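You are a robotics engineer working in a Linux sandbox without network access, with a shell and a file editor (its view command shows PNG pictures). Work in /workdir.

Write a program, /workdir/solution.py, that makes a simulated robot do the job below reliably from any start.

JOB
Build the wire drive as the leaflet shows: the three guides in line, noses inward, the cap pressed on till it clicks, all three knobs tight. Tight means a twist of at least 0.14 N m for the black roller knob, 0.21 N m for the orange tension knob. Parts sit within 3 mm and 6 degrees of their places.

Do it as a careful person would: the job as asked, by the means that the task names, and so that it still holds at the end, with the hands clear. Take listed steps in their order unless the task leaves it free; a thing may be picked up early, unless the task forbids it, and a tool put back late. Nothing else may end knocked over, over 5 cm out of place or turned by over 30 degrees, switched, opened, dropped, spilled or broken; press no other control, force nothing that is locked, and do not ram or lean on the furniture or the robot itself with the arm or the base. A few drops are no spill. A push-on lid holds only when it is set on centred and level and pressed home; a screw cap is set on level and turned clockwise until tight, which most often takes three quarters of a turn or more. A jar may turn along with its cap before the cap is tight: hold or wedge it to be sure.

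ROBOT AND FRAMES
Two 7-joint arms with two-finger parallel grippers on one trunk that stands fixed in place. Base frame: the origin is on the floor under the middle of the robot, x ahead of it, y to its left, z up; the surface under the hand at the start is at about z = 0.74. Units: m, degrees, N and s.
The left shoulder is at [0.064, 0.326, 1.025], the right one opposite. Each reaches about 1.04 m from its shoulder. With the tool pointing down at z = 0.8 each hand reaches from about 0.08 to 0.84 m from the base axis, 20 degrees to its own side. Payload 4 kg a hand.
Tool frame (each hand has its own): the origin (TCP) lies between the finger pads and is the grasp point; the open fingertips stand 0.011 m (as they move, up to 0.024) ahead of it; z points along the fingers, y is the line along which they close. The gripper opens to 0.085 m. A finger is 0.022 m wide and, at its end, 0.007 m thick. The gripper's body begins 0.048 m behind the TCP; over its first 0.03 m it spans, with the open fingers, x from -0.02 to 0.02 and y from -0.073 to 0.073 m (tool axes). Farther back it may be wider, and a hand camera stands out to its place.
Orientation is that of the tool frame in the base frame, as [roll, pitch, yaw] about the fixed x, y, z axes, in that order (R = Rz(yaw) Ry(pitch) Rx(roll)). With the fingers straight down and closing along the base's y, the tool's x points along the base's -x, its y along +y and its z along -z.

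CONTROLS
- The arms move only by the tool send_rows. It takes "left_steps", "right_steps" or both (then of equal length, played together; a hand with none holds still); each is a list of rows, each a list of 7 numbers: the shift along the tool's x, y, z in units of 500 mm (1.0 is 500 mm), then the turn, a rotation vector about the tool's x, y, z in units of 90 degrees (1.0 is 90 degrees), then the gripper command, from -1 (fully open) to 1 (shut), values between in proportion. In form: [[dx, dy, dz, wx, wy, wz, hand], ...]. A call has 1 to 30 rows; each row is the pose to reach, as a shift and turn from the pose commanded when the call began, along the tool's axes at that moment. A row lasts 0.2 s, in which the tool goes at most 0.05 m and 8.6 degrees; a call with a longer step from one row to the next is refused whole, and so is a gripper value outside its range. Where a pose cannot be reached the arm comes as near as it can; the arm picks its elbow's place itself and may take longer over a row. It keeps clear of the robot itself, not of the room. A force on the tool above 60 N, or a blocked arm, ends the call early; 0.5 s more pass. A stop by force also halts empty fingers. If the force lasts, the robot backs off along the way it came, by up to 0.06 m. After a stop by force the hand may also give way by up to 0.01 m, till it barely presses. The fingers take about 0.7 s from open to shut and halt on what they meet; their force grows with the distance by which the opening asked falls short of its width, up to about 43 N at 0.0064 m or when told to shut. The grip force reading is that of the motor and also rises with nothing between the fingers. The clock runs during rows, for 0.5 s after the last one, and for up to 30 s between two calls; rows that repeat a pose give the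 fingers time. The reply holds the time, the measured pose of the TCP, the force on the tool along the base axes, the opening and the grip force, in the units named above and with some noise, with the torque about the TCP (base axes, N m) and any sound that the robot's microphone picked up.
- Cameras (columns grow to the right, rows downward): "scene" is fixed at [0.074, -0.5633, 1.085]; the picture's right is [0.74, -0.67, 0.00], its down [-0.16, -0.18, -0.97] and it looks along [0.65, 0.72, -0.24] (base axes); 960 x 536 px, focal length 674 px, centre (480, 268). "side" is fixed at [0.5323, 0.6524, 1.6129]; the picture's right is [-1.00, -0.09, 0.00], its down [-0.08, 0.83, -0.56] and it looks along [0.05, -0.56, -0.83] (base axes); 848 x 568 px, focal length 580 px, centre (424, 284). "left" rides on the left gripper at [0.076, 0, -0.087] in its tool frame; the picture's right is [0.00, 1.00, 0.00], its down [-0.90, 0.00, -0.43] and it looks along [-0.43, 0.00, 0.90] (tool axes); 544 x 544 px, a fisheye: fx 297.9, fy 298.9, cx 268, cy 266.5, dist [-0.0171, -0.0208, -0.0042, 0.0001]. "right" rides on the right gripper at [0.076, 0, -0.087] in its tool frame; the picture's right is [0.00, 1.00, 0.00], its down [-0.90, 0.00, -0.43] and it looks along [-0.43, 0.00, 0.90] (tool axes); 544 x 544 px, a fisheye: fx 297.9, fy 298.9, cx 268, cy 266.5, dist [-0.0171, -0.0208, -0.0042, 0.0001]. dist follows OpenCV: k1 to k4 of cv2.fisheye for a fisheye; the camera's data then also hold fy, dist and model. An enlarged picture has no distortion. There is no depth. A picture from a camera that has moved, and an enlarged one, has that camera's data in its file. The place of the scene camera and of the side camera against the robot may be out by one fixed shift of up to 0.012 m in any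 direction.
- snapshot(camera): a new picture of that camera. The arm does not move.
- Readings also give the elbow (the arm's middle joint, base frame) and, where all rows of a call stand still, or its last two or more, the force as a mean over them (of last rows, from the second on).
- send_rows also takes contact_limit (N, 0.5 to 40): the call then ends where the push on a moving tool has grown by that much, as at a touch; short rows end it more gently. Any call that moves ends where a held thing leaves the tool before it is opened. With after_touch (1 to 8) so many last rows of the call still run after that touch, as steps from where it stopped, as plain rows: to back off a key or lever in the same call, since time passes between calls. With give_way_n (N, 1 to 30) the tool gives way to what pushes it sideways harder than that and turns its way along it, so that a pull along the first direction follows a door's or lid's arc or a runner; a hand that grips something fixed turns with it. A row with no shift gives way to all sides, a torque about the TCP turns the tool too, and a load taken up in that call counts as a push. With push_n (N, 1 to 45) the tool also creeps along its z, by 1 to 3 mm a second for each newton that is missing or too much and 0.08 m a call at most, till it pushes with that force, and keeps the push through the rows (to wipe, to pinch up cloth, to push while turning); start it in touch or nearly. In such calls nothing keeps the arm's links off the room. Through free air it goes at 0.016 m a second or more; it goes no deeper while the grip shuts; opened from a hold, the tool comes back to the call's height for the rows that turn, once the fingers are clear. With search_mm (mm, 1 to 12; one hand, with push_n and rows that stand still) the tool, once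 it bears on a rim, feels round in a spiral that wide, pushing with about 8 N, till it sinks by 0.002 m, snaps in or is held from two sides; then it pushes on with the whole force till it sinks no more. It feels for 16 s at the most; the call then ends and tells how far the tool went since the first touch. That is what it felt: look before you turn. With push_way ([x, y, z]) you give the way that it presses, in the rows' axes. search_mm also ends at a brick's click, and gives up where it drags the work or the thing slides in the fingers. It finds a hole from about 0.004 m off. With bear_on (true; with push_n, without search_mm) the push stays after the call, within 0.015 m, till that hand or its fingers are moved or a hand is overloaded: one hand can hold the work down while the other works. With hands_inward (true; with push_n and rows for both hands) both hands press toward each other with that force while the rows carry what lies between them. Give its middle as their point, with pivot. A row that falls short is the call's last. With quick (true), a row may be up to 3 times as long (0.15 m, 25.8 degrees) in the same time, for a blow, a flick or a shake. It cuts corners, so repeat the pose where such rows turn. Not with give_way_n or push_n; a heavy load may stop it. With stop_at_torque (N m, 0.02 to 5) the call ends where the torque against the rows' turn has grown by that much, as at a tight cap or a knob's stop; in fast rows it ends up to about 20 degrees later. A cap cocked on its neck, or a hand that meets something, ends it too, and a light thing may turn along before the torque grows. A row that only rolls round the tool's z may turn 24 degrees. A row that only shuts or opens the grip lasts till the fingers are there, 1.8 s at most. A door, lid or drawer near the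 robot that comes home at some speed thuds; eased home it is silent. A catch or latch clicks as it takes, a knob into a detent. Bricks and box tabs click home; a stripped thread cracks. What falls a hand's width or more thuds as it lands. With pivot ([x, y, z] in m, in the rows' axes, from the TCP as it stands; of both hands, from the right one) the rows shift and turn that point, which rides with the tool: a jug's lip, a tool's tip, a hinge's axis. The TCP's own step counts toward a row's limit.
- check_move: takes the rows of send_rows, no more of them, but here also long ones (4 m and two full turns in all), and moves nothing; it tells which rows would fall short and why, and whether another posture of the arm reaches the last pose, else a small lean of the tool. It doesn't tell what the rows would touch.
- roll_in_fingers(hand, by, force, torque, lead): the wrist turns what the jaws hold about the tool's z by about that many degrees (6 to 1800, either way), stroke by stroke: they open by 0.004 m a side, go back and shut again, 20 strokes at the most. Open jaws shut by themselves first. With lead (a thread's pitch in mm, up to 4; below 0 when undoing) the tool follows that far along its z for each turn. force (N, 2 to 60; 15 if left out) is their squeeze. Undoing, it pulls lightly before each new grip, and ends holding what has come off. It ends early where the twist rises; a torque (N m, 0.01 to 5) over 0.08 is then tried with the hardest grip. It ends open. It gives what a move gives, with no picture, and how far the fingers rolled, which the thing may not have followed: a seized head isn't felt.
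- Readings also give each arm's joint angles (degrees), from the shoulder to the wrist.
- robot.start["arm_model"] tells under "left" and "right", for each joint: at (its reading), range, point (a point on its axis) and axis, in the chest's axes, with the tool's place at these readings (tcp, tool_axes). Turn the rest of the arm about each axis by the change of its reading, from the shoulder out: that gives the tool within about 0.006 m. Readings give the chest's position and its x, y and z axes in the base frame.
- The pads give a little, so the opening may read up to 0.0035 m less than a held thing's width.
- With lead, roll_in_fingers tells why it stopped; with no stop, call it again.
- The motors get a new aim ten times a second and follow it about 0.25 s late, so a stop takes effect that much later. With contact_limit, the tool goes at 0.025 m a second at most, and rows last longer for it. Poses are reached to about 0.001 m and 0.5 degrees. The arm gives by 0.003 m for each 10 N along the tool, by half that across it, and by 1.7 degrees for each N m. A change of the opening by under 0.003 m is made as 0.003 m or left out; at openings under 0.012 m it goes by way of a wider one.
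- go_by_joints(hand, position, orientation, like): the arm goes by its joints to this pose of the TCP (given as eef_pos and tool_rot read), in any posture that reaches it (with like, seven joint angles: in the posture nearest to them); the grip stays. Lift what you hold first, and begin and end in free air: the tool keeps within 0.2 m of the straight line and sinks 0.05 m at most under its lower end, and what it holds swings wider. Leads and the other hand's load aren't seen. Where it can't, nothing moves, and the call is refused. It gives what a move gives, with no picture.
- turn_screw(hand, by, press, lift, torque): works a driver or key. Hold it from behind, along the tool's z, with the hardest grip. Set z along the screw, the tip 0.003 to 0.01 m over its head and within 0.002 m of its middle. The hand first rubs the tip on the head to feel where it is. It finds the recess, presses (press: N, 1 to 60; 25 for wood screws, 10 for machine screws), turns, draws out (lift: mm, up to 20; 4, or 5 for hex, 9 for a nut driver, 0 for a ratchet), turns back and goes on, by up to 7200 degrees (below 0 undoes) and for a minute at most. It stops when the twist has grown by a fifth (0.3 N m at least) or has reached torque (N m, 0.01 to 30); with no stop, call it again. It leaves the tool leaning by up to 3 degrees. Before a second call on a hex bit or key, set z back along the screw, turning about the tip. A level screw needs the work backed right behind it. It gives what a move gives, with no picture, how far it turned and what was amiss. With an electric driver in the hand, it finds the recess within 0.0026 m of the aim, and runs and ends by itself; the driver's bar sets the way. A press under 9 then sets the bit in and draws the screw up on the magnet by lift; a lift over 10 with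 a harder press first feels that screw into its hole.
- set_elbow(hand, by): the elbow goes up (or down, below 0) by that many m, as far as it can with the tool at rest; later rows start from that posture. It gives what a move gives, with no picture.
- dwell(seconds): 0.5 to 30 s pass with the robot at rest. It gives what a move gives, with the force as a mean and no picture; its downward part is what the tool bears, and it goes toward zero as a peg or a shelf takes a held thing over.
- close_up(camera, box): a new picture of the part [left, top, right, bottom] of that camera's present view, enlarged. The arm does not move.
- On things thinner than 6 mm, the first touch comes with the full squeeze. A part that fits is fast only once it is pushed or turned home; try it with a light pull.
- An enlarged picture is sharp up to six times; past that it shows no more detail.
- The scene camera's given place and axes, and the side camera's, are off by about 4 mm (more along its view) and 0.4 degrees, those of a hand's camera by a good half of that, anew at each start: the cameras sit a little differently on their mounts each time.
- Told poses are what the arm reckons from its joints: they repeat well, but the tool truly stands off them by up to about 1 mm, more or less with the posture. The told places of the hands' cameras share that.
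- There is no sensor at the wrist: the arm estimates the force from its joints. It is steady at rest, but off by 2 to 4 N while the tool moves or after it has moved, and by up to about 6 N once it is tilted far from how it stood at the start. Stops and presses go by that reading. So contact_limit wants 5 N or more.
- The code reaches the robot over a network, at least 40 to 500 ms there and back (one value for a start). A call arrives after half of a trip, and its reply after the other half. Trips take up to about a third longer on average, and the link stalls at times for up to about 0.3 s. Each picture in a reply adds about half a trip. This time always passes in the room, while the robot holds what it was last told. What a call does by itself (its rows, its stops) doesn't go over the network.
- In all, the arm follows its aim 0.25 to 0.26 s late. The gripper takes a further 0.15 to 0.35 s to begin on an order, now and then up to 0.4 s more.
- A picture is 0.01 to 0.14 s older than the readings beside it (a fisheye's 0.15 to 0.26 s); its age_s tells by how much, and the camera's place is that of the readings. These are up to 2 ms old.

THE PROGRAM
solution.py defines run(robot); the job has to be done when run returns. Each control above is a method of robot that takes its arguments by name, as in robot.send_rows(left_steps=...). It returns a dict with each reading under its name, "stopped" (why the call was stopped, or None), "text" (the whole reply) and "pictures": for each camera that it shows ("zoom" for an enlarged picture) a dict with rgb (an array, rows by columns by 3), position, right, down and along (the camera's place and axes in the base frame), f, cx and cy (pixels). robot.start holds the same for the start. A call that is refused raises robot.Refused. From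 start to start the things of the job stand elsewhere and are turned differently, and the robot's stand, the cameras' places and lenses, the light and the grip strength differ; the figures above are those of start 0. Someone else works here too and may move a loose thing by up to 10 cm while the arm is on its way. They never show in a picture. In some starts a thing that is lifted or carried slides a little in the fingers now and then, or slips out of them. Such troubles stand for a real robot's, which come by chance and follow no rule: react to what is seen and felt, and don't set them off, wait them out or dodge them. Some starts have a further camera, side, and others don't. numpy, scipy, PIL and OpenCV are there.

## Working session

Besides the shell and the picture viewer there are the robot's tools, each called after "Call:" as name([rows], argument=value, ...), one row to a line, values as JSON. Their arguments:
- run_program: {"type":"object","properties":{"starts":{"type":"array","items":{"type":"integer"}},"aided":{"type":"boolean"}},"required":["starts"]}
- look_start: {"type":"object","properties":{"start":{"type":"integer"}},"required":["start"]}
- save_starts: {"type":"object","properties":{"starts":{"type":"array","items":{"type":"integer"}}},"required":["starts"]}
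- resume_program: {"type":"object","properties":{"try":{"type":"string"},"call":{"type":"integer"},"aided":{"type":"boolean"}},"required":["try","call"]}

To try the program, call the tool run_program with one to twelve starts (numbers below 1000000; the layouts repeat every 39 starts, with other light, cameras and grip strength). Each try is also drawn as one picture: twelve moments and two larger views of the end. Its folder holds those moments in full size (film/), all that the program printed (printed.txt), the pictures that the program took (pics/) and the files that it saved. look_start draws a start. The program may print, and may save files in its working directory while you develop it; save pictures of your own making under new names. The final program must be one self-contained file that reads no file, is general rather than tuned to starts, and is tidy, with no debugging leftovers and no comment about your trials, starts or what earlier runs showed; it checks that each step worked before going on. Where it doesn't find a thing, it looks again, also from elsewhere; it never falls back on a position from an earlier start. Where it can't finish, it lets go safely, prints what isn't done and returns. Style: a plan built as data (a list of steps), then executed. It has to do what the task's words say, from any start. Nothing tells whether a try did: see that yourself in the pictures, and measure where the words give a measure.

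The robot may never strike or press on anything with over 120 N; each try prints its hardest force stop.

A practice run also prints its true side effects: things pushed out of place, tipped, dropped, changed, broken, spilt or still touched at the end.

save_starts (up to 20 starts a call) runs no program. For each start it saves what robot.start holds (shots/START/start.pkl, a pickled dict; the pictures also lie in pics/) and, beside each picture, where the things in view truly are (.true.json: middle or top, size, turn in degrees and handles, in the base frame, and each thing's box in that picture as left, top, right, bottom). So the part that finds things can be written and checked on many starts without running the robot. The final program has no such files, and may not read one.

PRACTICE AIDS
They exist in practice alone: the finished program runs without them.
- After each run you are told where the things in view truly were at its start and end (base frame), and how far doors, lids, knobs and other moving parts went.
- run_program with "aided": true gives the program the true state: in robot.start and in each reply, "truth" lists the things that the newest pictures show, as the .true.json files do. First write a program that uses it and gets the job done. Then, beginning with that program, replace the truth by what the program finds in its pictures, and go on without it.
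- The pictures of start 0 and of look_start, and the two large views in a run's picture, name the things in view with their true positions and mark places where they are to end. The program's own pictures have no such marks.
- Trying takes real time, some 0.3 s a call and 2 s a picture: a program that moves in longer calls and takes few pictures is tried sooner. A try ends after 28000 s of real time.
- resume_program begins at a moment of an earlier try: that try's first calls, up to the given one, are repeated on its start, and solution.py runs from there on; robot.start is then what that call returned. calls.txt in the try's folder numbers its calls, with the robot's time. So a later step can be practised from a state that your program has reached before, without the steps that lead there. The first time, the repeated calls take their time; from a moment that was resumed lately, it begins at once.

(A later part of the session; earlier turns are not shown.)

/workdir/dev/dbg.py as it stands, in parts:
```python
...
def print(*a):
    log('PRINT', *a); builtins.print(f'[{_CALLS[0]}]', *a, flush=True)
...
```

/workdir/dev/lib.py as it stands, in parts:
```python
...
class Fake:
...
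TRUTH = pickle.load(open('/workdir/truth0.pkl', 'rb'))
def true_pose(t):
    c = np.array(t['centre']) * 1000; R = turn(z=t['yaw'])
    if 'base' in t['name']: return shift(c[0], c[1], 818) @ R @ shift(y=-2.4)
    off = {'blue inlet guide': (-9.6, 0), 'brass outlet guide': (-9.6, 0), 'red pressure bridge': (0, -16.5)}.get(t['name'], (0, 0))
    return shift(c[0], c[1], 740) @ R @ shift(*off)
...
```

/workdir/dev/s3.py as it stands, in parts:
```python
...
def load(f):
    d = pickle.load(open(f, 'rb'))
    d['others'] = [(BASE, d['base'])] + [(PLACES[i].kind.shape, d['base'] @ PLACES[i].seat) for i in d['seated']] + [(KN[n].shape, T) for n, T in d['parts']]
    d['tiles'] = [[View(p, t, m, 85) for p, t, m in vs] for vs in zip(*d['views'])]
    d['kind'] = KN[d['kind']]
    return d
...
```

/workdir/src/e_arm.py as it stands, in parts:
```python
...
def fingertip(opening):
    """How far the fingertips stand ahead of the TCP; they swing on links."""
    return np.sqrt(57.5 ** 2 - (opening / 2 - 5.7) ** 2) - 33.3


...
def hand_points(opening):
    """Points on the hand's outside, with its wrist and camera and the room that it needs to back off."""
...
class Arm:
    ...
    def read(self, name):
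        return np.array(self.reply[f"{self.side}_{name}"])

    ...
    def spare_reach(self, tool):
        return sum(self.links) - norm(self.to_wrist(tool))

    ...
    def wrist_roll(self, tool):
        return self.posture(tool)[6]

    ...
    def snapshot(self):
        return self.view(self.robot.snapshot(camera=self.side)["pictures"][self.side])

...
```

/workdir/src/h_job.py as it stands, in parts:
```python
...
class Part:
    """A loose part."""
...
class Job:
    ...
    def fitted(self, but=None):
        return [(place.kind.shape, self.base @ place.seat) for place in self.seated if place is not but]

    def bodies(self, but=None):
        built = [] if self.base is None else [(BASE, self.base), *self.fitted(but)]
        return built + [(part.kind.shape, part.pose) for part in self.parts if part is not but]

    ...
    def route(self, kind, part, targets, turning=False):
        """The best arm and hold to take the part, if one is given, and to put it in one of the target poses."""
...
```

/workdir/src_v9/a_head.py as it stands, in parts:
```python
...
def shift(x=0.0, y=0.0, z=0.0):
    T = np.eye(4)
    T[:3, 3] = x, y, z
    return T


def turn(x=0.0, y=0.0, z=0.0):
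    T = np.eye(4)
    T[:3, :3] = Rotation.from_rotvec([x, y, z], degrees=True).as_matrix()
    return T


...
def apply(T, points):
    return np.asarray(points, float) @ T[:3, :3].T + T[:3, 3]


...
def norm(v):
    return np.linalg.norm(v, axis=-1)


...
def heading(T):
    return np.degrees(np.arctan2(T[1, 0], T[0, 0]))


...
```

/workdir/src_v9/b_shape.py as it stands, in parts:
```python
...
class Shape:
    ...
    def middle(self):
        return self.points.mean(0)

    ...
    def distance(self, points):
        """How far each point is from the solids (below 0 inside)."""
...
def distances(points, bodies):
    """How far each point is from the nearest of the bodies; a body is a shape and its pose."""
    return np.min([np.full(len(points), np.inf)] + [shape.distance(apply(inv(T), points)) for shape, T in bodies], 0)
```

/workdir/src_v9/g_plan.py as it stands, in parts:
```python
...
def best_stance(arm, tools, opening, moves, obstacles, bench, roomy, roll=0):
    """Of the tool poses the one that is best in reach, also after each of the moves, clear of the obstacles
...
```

Call:
resume_program(try="037_start27", call=714, aided=true)

```text
start 27: the program ran to its end; ended at 1384 s after 1 calls; force stops 0; side effects: wf tension is still touched; picture: runs/041_start27/film.png
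truly, at the start (base frame, m): wire drive base middle [0.674, -0.038, 0.798], turned -109.0 degrees; brass pinion middle [0.832, 0.37, 0.745], turned -59.0 degrees; white centre guide middle [0.59, 0.298, 0.755], turned -81.0 degrees; black drive gear middle [0.658, 0.359, 0.751], turned 160.0 degrees; grooved feed roller middle [0.516, 0.339, 0.746], turned -108.0 degrees; geared pressure roller middle [0.469, -0.201, 0.751], turned -50.0 degrees; black drive gear middle [0.426, 0.239, 0.751], turned 114.0 degrees; grooved feed roller middle [0.581, 0.432, 0.746], turned -20.0 degrees; geared pressure roller middle [0.464, -0.061, 0.751], turned -71.0 degrees; blue inlet guide middle [0.572, 0.227, 0.756], turned 23.0 degrees; brass outlet guide middle [0.615, 0.152, 0.756], turned 74.0 degrees; red pressure bridge middle [0.469, 0.13, 0.75], turned -116.0 degrees; yellow shaft cap middle [0.686, 0.231, 0.748], turned 163.0 degrees; black roller knob middle [0.671, 0.275, 0.751], turned 78.0 degrees; black roller knob middle [0.511, 0.47, 0.751], turned 74.0 degrees; orange tension knob middle [0.769, -0.201, 0.757], turned -71.0 degrees
truly, at the end (base frame, m): wire drive base middle [0.678, -0.043, 0.798], turned -111.0 degrees; brass pinion middle [0.642, -0.029, 0.823], turned -9.0 degrees; white centre guide middle [0.676, -0.042, 0.833], turned -110.0 degrees; black drive gear middle [0.668, -0.007, 0.829], turned 104.0 degrees; grooved feed roller middle [0.646, -0.062, 0.834], turned -180.0 degrees; geared pressure roller middle [0.683, -0.077, 0.829], turned -67.0 degrees; black drive gear middle [0.646, -0.062, 0.829], turned 50.0 degrees; grooved feed roller middle [0.668, -0.007, 0.834], turned -32.0 degrees; geared pressure roller middle [0.705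, -0.021, 0.829], turned -40.0 degrees; blue inlet guide middle [0.698, 0.016, 0.834], turned -111.0 degrees; brass outlet guide middle [0.653, -0.1, 0.834], turned 68.0 degrees; red pressure bridge middle [0.709, -0.055, 0.85], turned -111.0 degrees; yellow shaft cap middle [0.642, -0.029, 0.837], turned 141.0 degrees; black roller knob middle [0.646, -0.062, 0.852], turned -156.0 degrees; black roller knob middle [0.668, -0.006, 0.852], turned 26.0 degrees; orange tension knob middle [0.724, -0.061, 0.869], turned -144.0 degrees
right_eef_pos [0.7096, -0.0377, 0.8943]
right_tool_rot [-179.1, -5.5, 96.1]
right_joint angles [20.7, 70.7, -11.0, 12.9, 4.9, 95.9, 72.4]
right_elbow [0.433, -0.1952, 1.1649]
right_contact_force [-2.8, 1.8, 1.5]
right_ft_torque [0.11, -0.05, -0.1]
right_gripper_width 0.0389
stopped None
[{'name': 'wire drive base', 'centre': [0.678, -0.043, 0.798], 'size': [0.19, 0.135, 0.117], 'yaw': -111.0, 'tilt': 0, 'foot_top_z': [0.74, 0.857]}, {'name': 'orange tension knob', 'centre': [0.724, -0.061, 0.869], 'size': [0.029, 0.029, 0.034], 'yaw': -144.0, 'tilt': 0, 'foot_top_z': [0.852, 0.886]}]
```

```bash
cd /workdir; cat > solution.py <<'EOF'
def run(robot):
    r = robot.start
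    print(r['text'][:900])
    for i in range(2):
        r = robot.dwell(seconds=1)
        print([r.get(k) for k in ('right_eef_pos', 'right_tool_rot', 'right_joint angles', 'right_contact_force', 'right_gripper_width')])
    print([(t['centre'], t['yaw']) for t in robot.snapshot(camera='right')['truth'] if 'base' in t['name'] or 'tension' in t['name']])
EOF
```

```text
(no output)
```

Call:
resume_program(try="037_start27", call=714, aided=true)

```text
start 27: the program ran to its end; ended at 1387 s after 3 calls; force stops 0; side effects: wf tension is still touched; picture: runs/042_start27/film.png
truly, at the start (base frame, m): wire drive base middle [0.674, -0.038, 0.798], turned -109.0 degrees; brass pinion middle [0.832, 0.37, 0.745], turned -59.0 degrees; white centre guide middle [0.59, 0.298, 0.755], turned -81.0 degrees; black drive gear middle [0.658, 0.359, 0.751], turned 160.0 degrees; grooved feed roller middle [0.516, 0.339, 0.746], turned -108.0 degrees; geared pressure roller middle [0.469, -0.201, 0.751], turned -50.0 degrees; black drive gear middle [0.426, 0.239, 0.751], turned 114.0 degrees; grooved feed roller middle [0.581, 0.432, 0.746], turned -20.0 degrees; geared pressure roller middle [0.464, -0.061, 0.751], turned -71.0 degrees; blue inlet guide middle [0.572, 0.227, 0.756], turned 23.0 degrees; brass outlet guide middle [0.615, 0.152, 0.756], turned 74.0 degrees; red pressure bridge middle [0.469, 0.13, 0.75], turned -116.0 degrees; yellow shaft cap middle [0.686, 0.231, 0.748], turned 163.0 degrees; black roller knob middle [0.671, 0.275, 0.751], turned 78.0 degrees; black roller knob middle [0.511, 0.47, 0.751], turned 74.0 degrees; orange tension knob middle [0.769, -0.201, 0.757], turned -71.0 degrees
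truly, at the end (base frame, m): wire drive base middle [0.678, -0.043, 0.798], turned -111.0 degrees; brass pinion middle [0.642, -0.029, 0.823], turned -9.0 degrees; white centre guide middle [0.676, -0.042, 0.833], turned -110.0 degrees; black drive gear middle [0.668, -0.007, 0.829], turned 104.0 degrees; grooved feed roller middle [0.646, -0.062, 0.834], turned -180.0 degrees; geared pressure roller middle [0.683, -0.077, 0.829], turned -67.0 degrees; black drive gear middle [0.646, -0.062, 0.829], turned 50.0 degrees; grooved feed roller middle [0.668, -0.007, 0.834], turned -32.0 degrees; geared pressure roller middle [0.705, -0.021, 0.829], turned -40.0 degrees; blue inlet guide middle [0.698, 0.016, 0.834], turned -111.0 degrees; brass outlet guide middle [0.653, -0.1, 0.834], turned 68.0 degrees; red pressure bridge middle [0.709, -0.055, 0.85], turned -111.0 degrees; yellow shaft cap middle [0.642, -0.029, 0.837], turned 141.0 degrees; black roller knob middle [0.646, -0.062, 0.852], turned -156.0 degrees; black roller knob middle [0.668, -0.006, 0.852], turned 26.0 degrees; orange tension knob middle [0.724, -0.061, 0.869], turned -144.0 degrees
time_s: 1383.5
left_eef_pos: [0.33, 0.4791, 1.0002]
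left_tool_rot: [-179.9, -0.1, -55.6]
left_contact_force: [-1.2, -0.3, -0.4]
left_ft_torque: [0.07, -0.13, -0.06]
left_gripper_width: 0.0229
left_finger_force: 0.1
left_joint angles: [-22.2, 3.1, 7.5, 112.4, -0.6, 64.4, 85.4]
left_elbow: [0.08, 0.344, 1.445]
right_eef_pos: [0.7096, -0.0377, 0.8943]
right_tool_rot: [-179.1, -5.5, 96.1]
right_contact_force: [-2.8, 1.8, 1.5]
right_ft_torque: [0.11, -0.05, -0.1]
right_gripper_width: 0.0389
right_finger_force: 0.0
right_joint angles: [20.7, 70.7, -11.0, 12.9, 4.9, 95.9, 72.4]
right_elbow: [0.433, -0.1952, 1.1649]
right joints allow a turn about the tool's z of: [250.0, -100.0]
chest position: [-0.0001, 0.0001, 1.025]
chest axes: [[1.0, 0.0, 0.0001], [0.0, 1.0, -0.0001], [-0.0001, 0.0001, 1.0]]
[[0.7095, -0.0374, 0.8944], [-179.1, -5.4, 96.1], [20.7, 70.7, -11.0, 12.8, 5.0, 95.9, 72.4], [-2.5, 1.9, 1.9], 0.0389]
[[0.7096, -0.0374, 0.8944], [-179.1, -5.4, 96.1], [20.7, 70.7, -11.0, 12.8, 5.0, 95.9, 72.4], [-2.6, 1.9, 1.9], 0.0389]
[([0.678, -0.043, 0.798], -111.0), ([0.724, -0.061, 0.869], -144.0)]
```

Call:
resume_program(try="037_start27", call=713, aided=true)

```text
start 27: the program ran to its end; ended at 1382 s after 3 calls; force stops 0; side effects: none; picture: runs/043_start27/film.png
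truly, at the start (base frame, m): wire drive base middle [0.674, -0.038, 0.798], turned -109.0 degrees; brass pinion middle [0.832, 0.37, 0.745], turned -59.0 degrees; white centre guide middle [0.59, 0.298, 0.755], turned -81.0 degrees; black drive gear middle [0.658, 0.359, 0.751], turned 160.0 degrees; grooved feed roller middle [0.516, 0.339, 0.746], turned -108.0 degrees; geared pressure roller middle [0.469, -0.201, 0.751], turned -50.0 degrees; black drive gear middle [0.426, 0.239, 0.751], turned 114.0 degrees; grooved feed roller middle [0.581, 0.432, 0.746], turned -20.0 degrees; geared pressure roller middle [0.464, -0.061, 0.751], turned -71.0 degrees; blue inlet guide middle [0.572, 0.227, 0.756], turned 23.0 degrees; brass outlet guide middle [0.615, 0.152, 0.756], turned 74.0 degrees; red pressure bridge middle [0.469, 0.13, 0.75], turned -116.0 degrees; yellow shaft cap middle [0.686, 0.231, 0.748], turned 163.0 degrees; black roller knob middle [0.671, 0.275, 0.751], turned 78.0 degrees; black roller knob middle [0.511, 0.47, 0.751], turned 74.0 degrees; orange tension knob middle [0.769, -0.201, 0.757], turned -71.0 degrees
truly, at the end (base frame, m): wire drive base middle [0.673, -0.042, 0.798], turned -112.0 degrees; brass pinion middle [0.638, -0.027, 0.823], turned -9.0 degrees; white centre guide middle [0.671, -0.041, 0.833], turned -110.0 degrees; black drive gear middle [0.663, -0.005, 0.829], turned 104.0 degrees; grooved feed roller middle [0.642, -0.061, 0.834], turned -179.0 degrees; geared pressure roller middle [0.678, -0.076, 0.829], turned -67.0 degrees; black drive gear middle [0.641, -0.061, 0.829], turned 51.0 degrees; grooved feed roller middle [0.664, -0.006, 0.834], turned -32.0 degrees; geared pressure roller middle [0.7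, -0.02, 0.829], turned -40.0 degrees; blue inlet guide middle [0.693, 0.017, 0.834], turned -111.0 degrees; brass outlet guide middle [0.648, -0.099, 0.834], turned 68.0 degrees; red pressure bridge middle [0.704, -0.053, 0.85], turned -112.0 degrees; yellow shaft cap middle [0.637, -0.028, 0.837], turned 141.0 degrees; black roller knob middle [0.641, -0.061, 0.852], turned -156.0 degrees; black roller knob middle [0.663, -0.005, 0.852], turned 26.0 degrees; orange tension knob middle [0.719, -0.06, 0.87], turned 84.0 degrees
time_s: 1378.3
left_eef_pos: [0.3302, 0.4791, 1.0002]
left_tool_rot: [-179.9, -0.1, -55.6]
left_contact_force: [-0.2, 0.3, 0.6]
left_mean force: [-0.2, 0.3, 0.51]
left_ft_torque: [-0.07, -0.08, -0.01]
left_gripper_width: 0.0229
left_finger_force: 0.0
left_joint angles: [-22.2, 3.1, 7.5, 112.4, -0.6, 64.4, 85.4]
left_elbow: [0.08, 0.344, 1.4449]
right_eef_pos: [0.7234, -0.0651, 0.8923]
right_tool_rot: [179.3, -5.5, -50.3]
right_contact_force: [1.0, -0.6, 0.3]
right_mean force: [0.88, -0.68, 0.37]
right_ft_torque: [0.19, 0.31, -0.05]
right_gripper_width: 0.0364
right_finger_force: 0.1
right_joint angles: [25.2, 70.5, 11.4, 12.9, -5.3, 95.9, -72.4]
right_elbow: [0.4219, -0.1659, 1.1639]
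right joints allow a turn about the tool's z of: [100.0, -240.0]
chest position: [0.0, 0.0, 1.025]
chest axes: [[1.0, 0.0, 0.0], [0.0, 1.0, 0.0], [0.0, 0.0, 1.0]]
[[0.7234, -0.0651, 0.8924], [179.3, -5.5, -50.3], [25.2, 70.5, 11.4, 12.9, -5.3, 95.9, -72.4], [1.0, -0.5, 0.3], 0.0364]
[[0.7234, -0.0651, 0.8923], [179.3, -5.5, -50.3], [25.2, 70.5, 11.4, 12.9, -5.3, 95.9, -72.4], [1.0, -0.6, 0.3], 0.0364]
[([0.673, -0.042, 0.798], -112.0), ([0.719, -0.06, 0.87], 84.0)]
```

Call:
resume_program(try="037_start27", call=711, aided=true)

```text
start 27: the program ran to its end; ended at 1373 s after 3 calls; force stops 0; side effects: wf tension is still touched; picture: runs/044_start27/film.png
truly, at the start (base frame, m): wire drive base middle [0.674, -0.038, 0.798], turned -109.0 degrees; brass pinion middle [0.832, 0.37, 0.745], turned -59.0 degrees; white centre guide middle [0.59, 0.298, 0.755], turned -81.0 degrees; black drive gear middle [0.658, 0.359, 0.751], turned 160.0 degrees; grooved feed roller middle [0.516, 0.339, 0.746], turned -108.0 degrees; geared pressure roller middle [0.469, -0.201, 0.751], turned -50.0 degrees; black drive gear middle [0.426, 0.239, 0.751], turned 114.0 degrees; grooved feed roller middle [0.581, 0.432, 0.746], turned -20.0 degrees; geared pressure roller middle [0.464, -0.061, 0.751], turned -71.0 degrees; blue inlet guide middle [0.572, 0.227, 0.756], turned 23.0 degrees; brass outlet guide middle [0.615, 0.152, 0.756], turned 74.0 degrees; red pressure bridge middle [0.469, 0.13, 0.75], turned -116.0 degrees; yellow shaft cap middle [0.686, 0.231, 0.748], turned 163.0 degrees; black roller knob middle [0.671, 0.275, 0.751], turned 78.0 degrees; black roller knob middle [0.511, 0.47, 0.751], turned 74.0 degrees; orange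 tension knob middle [0.769, -0.201, 0.757], turned -71.0 degrees
truly, at the end (base frame, m): wire drive base middle [0.673, -0.038, 0.798], turned -110.0 degrees; brass pinion middle [0.637, -0.025, 0.823], turned -7.0 degrees; white centre guide middle [0.671, -0.038, 0.833], turned -108.0 degrees; black drive gear middle [0.662, -0.003, 0.829], turned 106.0 degrees; grooved feed roller middle [0.642, -0.059, 0.834], turned -177.0 degrees; geared pressure roller middle [0.679, -0.072, 0.829], turned -65.0 degrees; black drive gear middle [0.642, -0.059, 0.829], turned 53.0 degrees; grooved feed roller middle [0.662, -0.003, 0.834], turned -30.0 degrees; geared pressure roller middle [0.699, -0.016, 0.829], turned -38.0 degrees; blue inlet guide middle [0.692, 0.021, 0.834], turned -109.0 degrees; brass outlet guide middle [0.65, -0.097, 0.834], turned 70.0 degrees; red pressure bridge middle [0.705, -0.049, 0.85], turned -110.0 degrees; yellow shaft cap middle [0.637, -0.026, 0.837], turned 143.0 degrees; black roller knob middle [0.642, -0.059, 0.852], turned -154.0 degrees; black roller knob middle [0.662, -0.002, 0.852], turned 28.0 degrees; orange tension knob middle [0.72, -0.055, 0.87], turned -129.0 degrees
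time_s: 1369.4
left_eef_pos: [0.3305, 0.479, 1.0001]
left_tool_rot: [-179.9, -0.1, -55.6]
left_contact_force: [-1.3, 1.3, 0.2]
left_mean force: [-0.99, 1.12, 0.66]
left_ft_torque: [-0.19, -0.2, 0.0]
left_gripper_width: 0.0229
left_finger_force: 0.0
left_joint angles: [-22.2, 3.1, 7.5, 112.4, -0.6, 64.4, 85.4]
left_elbow: [0.08, 0.344, 1.4449]
right_eef_pos: [0.7183, -0.0468, 0.8932]
right_tool_rot: [179.8, -4.9, 95.5]
right_contact_force: [12.8, 2.9, -1.7]
right_mean force: [9.22, 1.14, -1.25]
right_ft_torque: [0.14, -0.04, 0.01]
right_gripper_width: 0.0281
right_finger_force: 29.4
right_joint angles: [20.1, 70.1, -10.0, 14.4, 4.8, 94.1, 72.5]
right_elbow: [0.4329, -0.1989, 1.1689]
right joints allow a turn about the tool's z of: [250.0, -100.0]
chest position: [0.0003, 0.0001, 1.025]
chest axes: [[1.0, 0.0, -0.0004], [0.0, 1.0, -0.0001], [0.0004, 0.0001, 1.0]]
[[0.7185, -0.0469, 0.893], [179.7, -4.9, 95.5], [20.0, 70.0, -10.0, 14.7, 4.8, 93.8, 72.5], [11.4, 2.8, -0.7], 0.0281]
[[0.7184, -0.047, 0.893], [179.7, -4.9, 95.5], [20.0, 70.0, -10.0, 14.7, 4.8, 93.9, 72.5], [10.9, 1.4, -0.9], 0.0281]
[([0.673, -0.038, 0.798], -110.0), ([0.72, -0.055, 0.87], -129.0)]
```

```bash
cd /workdir; cat > /tmp/a.py <<'EOF'
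import pickle, json, glob
T = pickle.load(open('/workdir/truth0.pkl','rb'))
print(type(T), list(T)[:30] if isinstance(T, dict) else len(T))
print(T[0][:2])
for n in range(20,30):
    d={}
    for f in glob.glob(f'/workdir/shots/{n}/pics/*.true.json'):
        j=json.load(open(f))
        for t in (j if isinstance(j,list) else j.get('things', j)):
            d[(t['name'],tuple(t['centre']))]=t
    ts=sorted(d.values(), key=lambda t: 'base' not in t['name'])
    print(n,len(ts), ts[0]['centre'], ts[0]['yaw'])
    T[n]=ts
pickle.dump(T,open('/workdir/truth0.pkl','wb'))
EOF
python3 /tmp/a.py; OMP_NUM_THREADS=1 python3 dev/t5.py 20 21 22 23 24 25 26 27 28 29
```

```text
<class 'dict'> [0, 1, 2, 3, 4, 5, 6, 7, 8, 9, 10, 11, 12, 13, 14, 15, 16, 17, 18, 19]
[{'name': 'wire drive base', 'centre': [0.666, -0.014, 0.798], 'size': [0.19, 0.135, 0.117], 'yaw': -94.0, 'tilt': 0, 'foot_top_z': [0.74, 0.857], 'box': [247, 286, 374, 401]}, {'name': 'brass pinion', 'centre': [0.51, 0.032, 0.745], 'size': [0.027, 0.027, 0.01], 'yaw': -146.0, 'tilt': 0, 'foot_top_z': [0.74, 0.75], 'box': [337, 223, 360, 246]}]
20 16 [0.701, 0.114, 0.798] 90.0
21 16 [0.614, 0.149, 0.798] 73.0
22 16 [0.556, 0.019, 0.798] -104.0
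23 16 [0.727, 0.168, 0.798] -91.0
24 16 [0.662, 0.106, 0.798] -90.0
25 16 [0.573, -0.05, 0.798] -90.0
26 16 [0.513, 0.118, 0.798] 109.0
27 16 [0.674, -0.038, 0.798] -109.0
28 16 [0.662, 0.019, 0.798] -20.0
29 16 [0.566, -0.166, 0.798] 72.0
20 16 [' roller knob [563. 390.] route 13.9 put 13.7/5 take 0.1/0', 'screw 13.7 (5, 12) [-95, 100]', ' roller knob [806. 105.] route inf put 0.7/0 take inf/-30']
21 16 []
22 16 []
23 16 ['brass pinion [842. 138.] route 13.4 put 1.1/0 take 11.0/20', 'tension knob [ 682. -158.] route 17.7 put 16.4/15 take 0.1/0', 'screw 16.4 (15, 18) [-60, 75]']
24 16 []
25 16 []
26 16 []
27 16 ['tension knob [ 769. -201.] route 16.1 put 15.6/5 take 1.3/5', 'screw 15.6 (5, 18) [-85, 60]']
28 16 []
29 16 []
```

View /workdir/shots/20/pics/000_side.png

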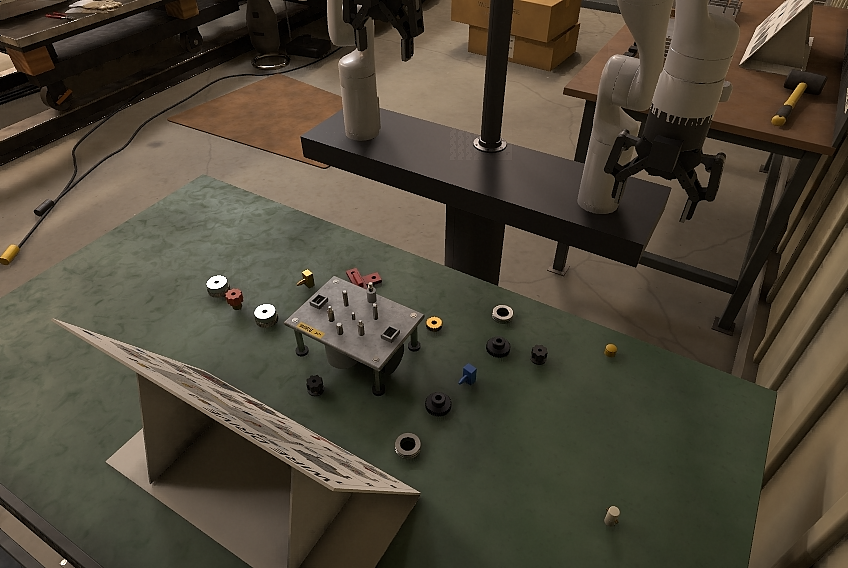

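```bash
cd /workdir; cat > /tmp/a.py <<'EOF'
exec(open('/workdir/dev/lib.py').read())
n=20
job = Job(Fake(n)); job.bench.room += 100
job.base = true_pose(TRUTH[n][0])
job.parts = [Part(next(k for k in KINDS if k.name == t['name']), true_pose(t)) for t in TRUTH[n][1:]]
part=[p for p in job.parts if p.kind is ROLLER_KNOB and p.pose[0,3]>800][0]
arm=job.arms[0]
print(arm.shoulder, arm.links, arm.hand_length, heading(part.pose))
kind=part.kind
for done in (0, 3, 5, 7, 8):
    job.seated=PLACES[:done]
    obs=[(BASE,job.base)]+job.fitted()
    r=job.route(kind,part,[shift(500,200,740)@turn(z=a) for a in range(0,360,15)])
    print('done',done,'route',r.cost, r.hold and r.hold.tilt)
    res=[]
    for yaw,tilt,low,aside in product(range(0,360,8),(-30,-25,-20,-15,-12,-10,10,12,15,20,25,30),(12,15,17),(0,4,8)):
        dip=abs(np.sin(np.radians(tilt)))
        a=np.sign(tilt)*aside
        tool=part.pose@shift(z=low+(10-aside)*dip)@turn(z=yaw)@DOWN@turn(y=tilt)@shift(x=a,z=-fingertip(25.5))
        sp=arm.spare_reach(tool)
        if sp>5:
            hand=apply(tool,hand_points(39.5))
            d=distances(hand,obs)
            res.append((d.min(),sp,yaw,tilt,low,aside,arm.wrist_roll(tool),hand_points(39.5)[d.argmin()]))
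    res.sort(key=lambda r:-r[0])
    for r in res[:4]: print('  ',np.round(r[:7],1),r[7])
    for r in [r for r in res if r[4]==12 and r[5]==4][:3]: print('  std',np.round(r[:7],1),r[7])
EOF
OMP_NUM_THREADS=1 python3 /tmp/a.py
```

```text
[  60.2  329.9 1024.9] (np.float64(420.8025784141537), np.float64(314.4046437316089)) 309.8000806972135 151.0
done 0 route inf None
   [ 6.8 11.3 32.  12.  17.   8.  22.4] [-58. -16. -76.]
   [ 6.7 13.8 24.  12.  17.   8.  13.5] [-58.    -5.33 -76.  ]
   [ 6.6 14.9 32.  12.  17.   4.  22.7] [-19.5  -68.   -35.54]
   [ 6.3 15.1 32.  12.  15.   4.  22.7] [-19.5 -68.  -43.6]
  std [ 4.   6.7 24.  10.  12.   4.  13. ] [-58.    -5.33 -76.  ]
  std [ 3.6 15.3 32.  12.  12.   4.  22.7] [-48.67 -16.   -76.  ]
  std [   3.1    5.8  208.   -10.    12.     4.  -162.6] [ 68.5 -16.  -78. ]
done 3 route inf None
   [ 4.4  7.8 32.  10.  17.   0.  21.9] [-58. -16. -76.]
   [ 4.4  6.3 24.  10.  17.   4.  13. ] [-58.    -5.33 -76.  ]
   [ 2.7 18.6 32.  12.  17.   0.  22.9] [-19.5  -68.   -35.54]
   [ 2.4  8.  32.  10.  15.   0.  22. ] [-58. -16. -76.]
  std [  -0.2   13.5  216.   -12.    12.     4.  -152.8] [ 89.5  16.  -78. ]
  std [-0.6  6.7 24.  10.  12.   4.  13. ] [-58.    -5.33 -76.  ]
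  std [-1.  15.3 32.  12.  12.   4.  22.7] [-48.67 -16.   -76.  ]
done 5 route inf None
   [ 4.4  7.8 32.  10.  17.   0.  21.9] [-58. -16. -76.]
   [ 4.4  6.3 24.  10.  17.   4.  13. ] [-58.    -5.33 -76.  ]
   [ 2.7 18.6 32.  12.  17.   0.  22.9] [-19.5  -68.   -35.54]
   [ 2.4  8.  32.  10.  15.   0.  22. ] [-58. -16. -76.]
  std [  -0.4   13.5  216.   -12.    12.     4.  -152.8] [ 68.5 -16.  -78. ]
  std [-0.6  6.7 24.  10.  12.   4.  13. ] [-58.    -5.33 -76.  ]
  std [-1.  15.3 32.  12.  12.   4.  22.7] [-48.67 -16.   -76.  ]
done 7 route inf None
   [ 4.4  7.8 32.  10.  17.   0.  21.9] [-58. -16. -76.]
   [ 4.4  6.3 24.  10.  17.   4.  13. ] [-58.    -5.33 -76.  ]
   [ 2.7 18.6 32.  12.  17.   0.  22.9] [-19.5  -68.   -35.54]
   [ 2.4  8.  32.  10.  15.   0.  22. ] [-58. -16. -76.]
  std [-0.6  6.7 24.  10.  12.   4.  13. ] [-58.    -5.33 -76.  ]
  std [-1.  15.3 32.  12.  12.   4.  22.7] [-48.67 -16.   -76.  ]
  std [-2.1 18.  24.  12.  12.   4.  13.7] [-58.    -5.33 -76.  ]
done 8 route inf None
   [ 2.4  6.3 24.  10.  17.   4.  13. ] [-58.    16.   -88.71]
   [ 2.4  6.5 24.  10.  15.   4.  13. ] [-58.    -5.33 -76.  ]
   [ 2.1 13.8 24.  12.  17.   8.  13.5] [-58.    -5.33 -76.  ]
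   [ 1.5  7.6 40.  12.  17.   8.  31.1] [-19.5  -68.   -35.54]
  std [-0.6  6.7 24.  10.  12.   4.  13. ] [-58.    -5.33 -76.  ]
  std [-2.1 18.  24.  12.  12.   4.  13.7] [-58.    -5.33 -76.  ]
  std [  -2.4   13.5  216.   -12.    12.     4.  -152.8] [ 58.   -16.   -90.14]
```

```bash
cd /workdir; cat > /tmp/a.py <<'EOF'
exec(open('/workdir/dev/lib.py').read())
import matplotlib; matplotlib.use('Agg')
import matplotlib.pyplot as plt
fig,ax=plt.subplots(1,2,figsize=(16,8))
rows=[]
for n in range(30):
    job = Job(Fake(n))
    base = true_pose(TRUTH[n][0])
    ax[0].plot(*base[:2,3],'ks')
    for t in TRUTH[n][1:]:
        k=[k for k in KINDS if k.name==t['name']]
        if not k: continue
        c=np.array(t['centre'])*1000
        d=UNDER_PLATE.distance(apply(inv(base),c[None]))[0]
        r=min(norm(a.shoulder[:2]-c[:2]) for a in job.arms)
        rows.append((n,t['name'],d,r,norm(c[:2]),d-k[0].radius))
        ax[0].plot(*c[:2],'r.')
        ax[1].plot(d,r,'b.')
for r in sorted(rows,key=lambda r:r[2])[:14]: print(r[0],r[1],np.round(r[2:]))
print()
for r in sorted(rows,key=lambda r:-r[3])[:14]: print(r[0],r[1],np.round(r[2:]))
ax[0].set_aspect('equal'); plt.savefig('/tmp/t.png')
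EOF
OMP_NUM_THREADS=1 python3 /tmp/a.py
```

```text
Traceback (most recent call last):
  File "/tmp/a.py", line 2, in <module>
    import matplotlib; matplotlib.use('Agg')
    ^^^^^^^^^^^^^^^^^
ModuleNotFoundError: No module named 'matplotlib'
```

```bash
cd /workdir; sed -i '/matplotlib/d; /plt\./d; /ax\[/d' /tmp/a.py; OMP_NUM_THREADS=1 python3 /tmp/a.py; python3 - <<'EOF'
import pickle
T=pickle.load(open('/workdir/truth0.pkl','rb'))
print([(n,[int(1000*v) for v in T[n][0]['centre'][:2]],T[n][0]['yaw']) for n in T])
EOF
```

```text
13 white centre guide [ 33. 642. 629.  25.]
20 black roller knob [ 38. 779. 813.  24.]
18 yellow shaft cap [ 38. 589. 660.  29.]
11 brass outlet guide [ 40. 696. 706.  27.]
25 black drive gear [ 40. 689. 682.  20.]
13 geared pressure roller [ 43. 748. 804.  23.]
28 blue inlet guide [ 43. 678. 711.  30.]
5 black roller knob [ 43. 666. 728.  30.]
25 orange tension knob [ 44. 525. 597.  30.]
1 black roller knob [ 45. 532. 600.  31.]
14 black drive gear [ 46. 422. 498.  26.]
2 brass pinion [ 46. 519. 620.  32.]
24 yellow shaft cap [ 46. 548. 651.  37.]
20 brass pinion [ 46. 543. 620.  32.]

0 grooved feed roller [267. 834. 940. 248.]
0 geared pressure roller [113. 809. 848.  93.]
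23 brass pinion [ 48. 805. 853.  34.]
23 geared pressure roller [ 53. 791. 787.  33.]
17 white centre guide [216. 788. 898. 208.]
8 black roller knob [299. 781. 900. 286.]
20 black roller knob [ 38. 779. 813.  24.]
27 brass pinion [342. 773. 911. 328.]
8 yellow shaft cap [381. 764. 921. 372.]
23 white centre guide [ 47. 763. 876.  39.]
18 black drive gear [ 87. 762. 783.  67.]
20 grooved feed roller [ 97. 762. 871.  78.]
24 orange tension knob [169. 761. 811. 154.]
2 brass outlet guide [242. 761. 830. 229.]
[(0, [666, -14], -94.0), (1, [590, 67], -9.0), (2, [594, 91], 77.0), (3, [526, 80], -28.0), (4, [648, -66], -177.0), (5, [598, 136], 93.0), (6, [645, 135], 13.0), (7, [453, -26], -128.0), (8, [566, 41], 158.0), (9, [628, -112], -85.0), (10, [550, 89], 171.0), (11, [593, 47], -81.0), (12, [426, -69], -11.0), (13, [677, -164], 85.0), (14, [572, 100], -90.0), (15, [529, -6], -89.0), (16, [551, 126], 120.0), (17, [665, 33], -179.0), (18, [588, 50], -152.0), (19, [624, 187], -9.0), (20, [701, 114], 90.0), (21, [614, 149], 73.0), (22, [556, 19], -104.0), (23, [727, 168], -91.0), (24, [662, 106], -90.0), (25, [573, -50], -90.0), (26, [513, 118], 109.0), (27, [674, -38], -109.0), (28, [662, 19], -20.0), (29, [566, -166], 72.0)]
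```

```bash
cd /workdir; cat > dev/t6.py <<'EOF'
exec(open('/workdir/dev/lib.py').read())
rng=np.random.default_rng(int(sys.argv[1]))
job = Job(Fake(20)); job.bench.room += 100
def best_take(kind, pose, obs, tilts, raises, yaws, play=14, roomy=12):
    best=(np.inf,)
    for tilt,grip,up in product(tilts,kind.grips,raises):
        if up and grip.high-grip.low-up<3.5: continue
        dip = abs(np.sin(np.radians(tilt))); aside = np.sign(tilt) * min(4.0, 12 * dip)
        c0=abs(tilt)/4+up/2
        if c0>best[0]: continue
        for flip in (0,180) if kind.folds==1 else (0,):
            H=grip.frame @ shift(z=grip.low+up + (10 - abs(aside)) * dip) @ turn(z=flip) @ DOWN @ turn(y=tilt) @ shift(x=aside, z=-fingertip(grip.width))
            for a in job.arms:
                s=best_stance(a,[pose@turn(z=y)@S@H for S in kind.likenesses for y in yaws],grip.width+play,[shift(z=45)],obs,job.bench,roomy)
                best=min(best,(round(c0+s.cost,1),tilt,up))
    return best
FINE=(0,-5,5,-7.5,7.5,-10,10,-12.5,12.5,-15,15,-17.5,17.5,-20,20,-25,25,-30,30)
count=0
while count<int(sys.argv[2]):
    job.base=shift(rng.uniform(620,730),rng.uniform(-170,190),818)@turn(z=rng.uniform(-180,180))
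    kind=KINDS[rng.integers(len(KINDS))]
    c=np.r_[job.base[:2,3]+rng.uniform(-180,180,2),745]
    d=UNDER_PLATE.distance(apply(inv(job.base),c[None]))[0]-kind.radius
    r=min(norm(a.shoulder[:2]-c[:2]) for a in job.arms)
    rb=min(norm(a.shoulder[:2]-job.base[:2,3]) for a in job.arms)
    if not(20<d<50) or r<735 or r>830 or rb>700: continue
    count+=1
    pose=shift(c[0],c[1],740)@turn(z=rng.uniform(-180,180))@shift(*-kind.shape.middle[:2])
    last=max(i for i,p in enumerate(PLACES) if p.kind is kind)
    job.seated=PLACES[:last]; late=job.bodies()+[(UNDER_PLATE,job.base)]
    job.seated=[]; bare=job.bodies()+[(UNDER_PLATE,job.base)]
    out=[best_take(kind,pose,late,TILTS,(0,),(0,))]
    if out[0][0]>12:
        out+=[best_take(kind,pose,late,FINE,(0,4),(0,)),best_take(kind,pose,bare,FINE,(0,4),(0,)),best_take(kind,pose,bare,FINE,(0,4),(-12,0,12),8,8)]
        job.seated=[]
    print(kind.name[-14:].ljust(14),'gap',round(d),'r',round(r),out,flush=True)
EOF
(OMP_NUM_THREADS=1 timeout 500 python3 dev/t6.py 1 45 > /tmp/o1 &  OMP_NUM_THREADS=1 timeout 500 python3 dev/t6.py 2 45 > /tmp/o2; wait); cat /tmp/o1 /tmp/o2 | sed 's/np.float64//g' | sort -k6,6 | awk '{print}' | grep "), (" ; cat /tmp/o1 /tmp/o2 | wc -l
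```

```text
brass pinion   gap 36 r 771 [(inf,), ((12.0), 10, 4), ((12.0), 10, 4), ((10.4), 10, 4)]
ck roller knob gap 34 r 814 [(inf,), (inf,), (inf,), ((6.2), 17.5, 0)]
e centre guide gap 23 r 766 [(inf,), (inf,), (inf,), ((7.1), 10, 0)]
e centre guide gap 47 r 781 [(inf,), (inf,), (inf,), ((4.3), 12.5, 0)]
e tension knob gap 23 r 791 [(inf,), (inf,), (inf,), ((11.8), 17.5, 0)]
e tension knob gap 25 r 780 [(inf,), (inf,), (inf,), ((12.9), 17.5, 0)]
e tension knob gap 34 r 822 [(inf,), (inf,), ((7.9), 20, 0), ((6.5), 20, 0)]
e tension knob gap 36 r 765 [(inf,), ((10.7), 10, 4), ((8.6), 10, 0), ((6.1), 10, 0)]
e tension knob gap 36 r 801 [(inf,), (inf,), ((11.3), 20, 0), ((5.4), 20, 0)]
ed feed roller gap 26 r 816 [(inf,), ((8.8), 17.5, 4), ((8.8), 17.5, 4), ((7.2), 17.5, 0)]
s outlet guide gap 26 r 753 [(inf,), ((16.3), 30, 4), ((16.3), 30, 4), ((9.2), 30, 0)]
s outlet guide gap 26 r 753 [(inf,), (inf,), (inf,), (inf,)]
s outlet guide gap 27 r 807 [(inf,), (inf,), (inf,), (inf,)]
s outlet guide gap 32 r 763 [(inf,), (inf,), (inf,), ((5.5), 12.5, 0)]
s outlet guide gap 34 r 806 [(inf,), (inf,), (inf,), ((10.6), 17.5, 4)]
ue inlet guide gap 21 r 767 [(inf,), (inf,), (inf,), ((4.3), 10, 0)]
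ue inlet guide gap 26 r 752 [(inf,), (inf,), (inf,), ((8.0), 7.5, 4)]
ue inlet guide gap 37 r 767 [(inf,), (inf,), (inf,), ((5.1), 12.5, 0)]
ue inlet guide gap 37 r 769 [((12.3), 15, 0), ((12.3), 15, 0), ((12.3), 15, 0), ((4.5), 15, 0)]
ue inlet guide gap 39 r 763 [(inf,), (inf,), (inf,), (inf,)]
ue inlet guide gap 40 r 811 [(inf,), (inf,), (inf,), (inf,)]
ue inlet guide gap 47 r 802 [(inf,), ((13.4), 25, 4), ((13.4), 25, 4), ((7.3), 15, 0)]
90
```

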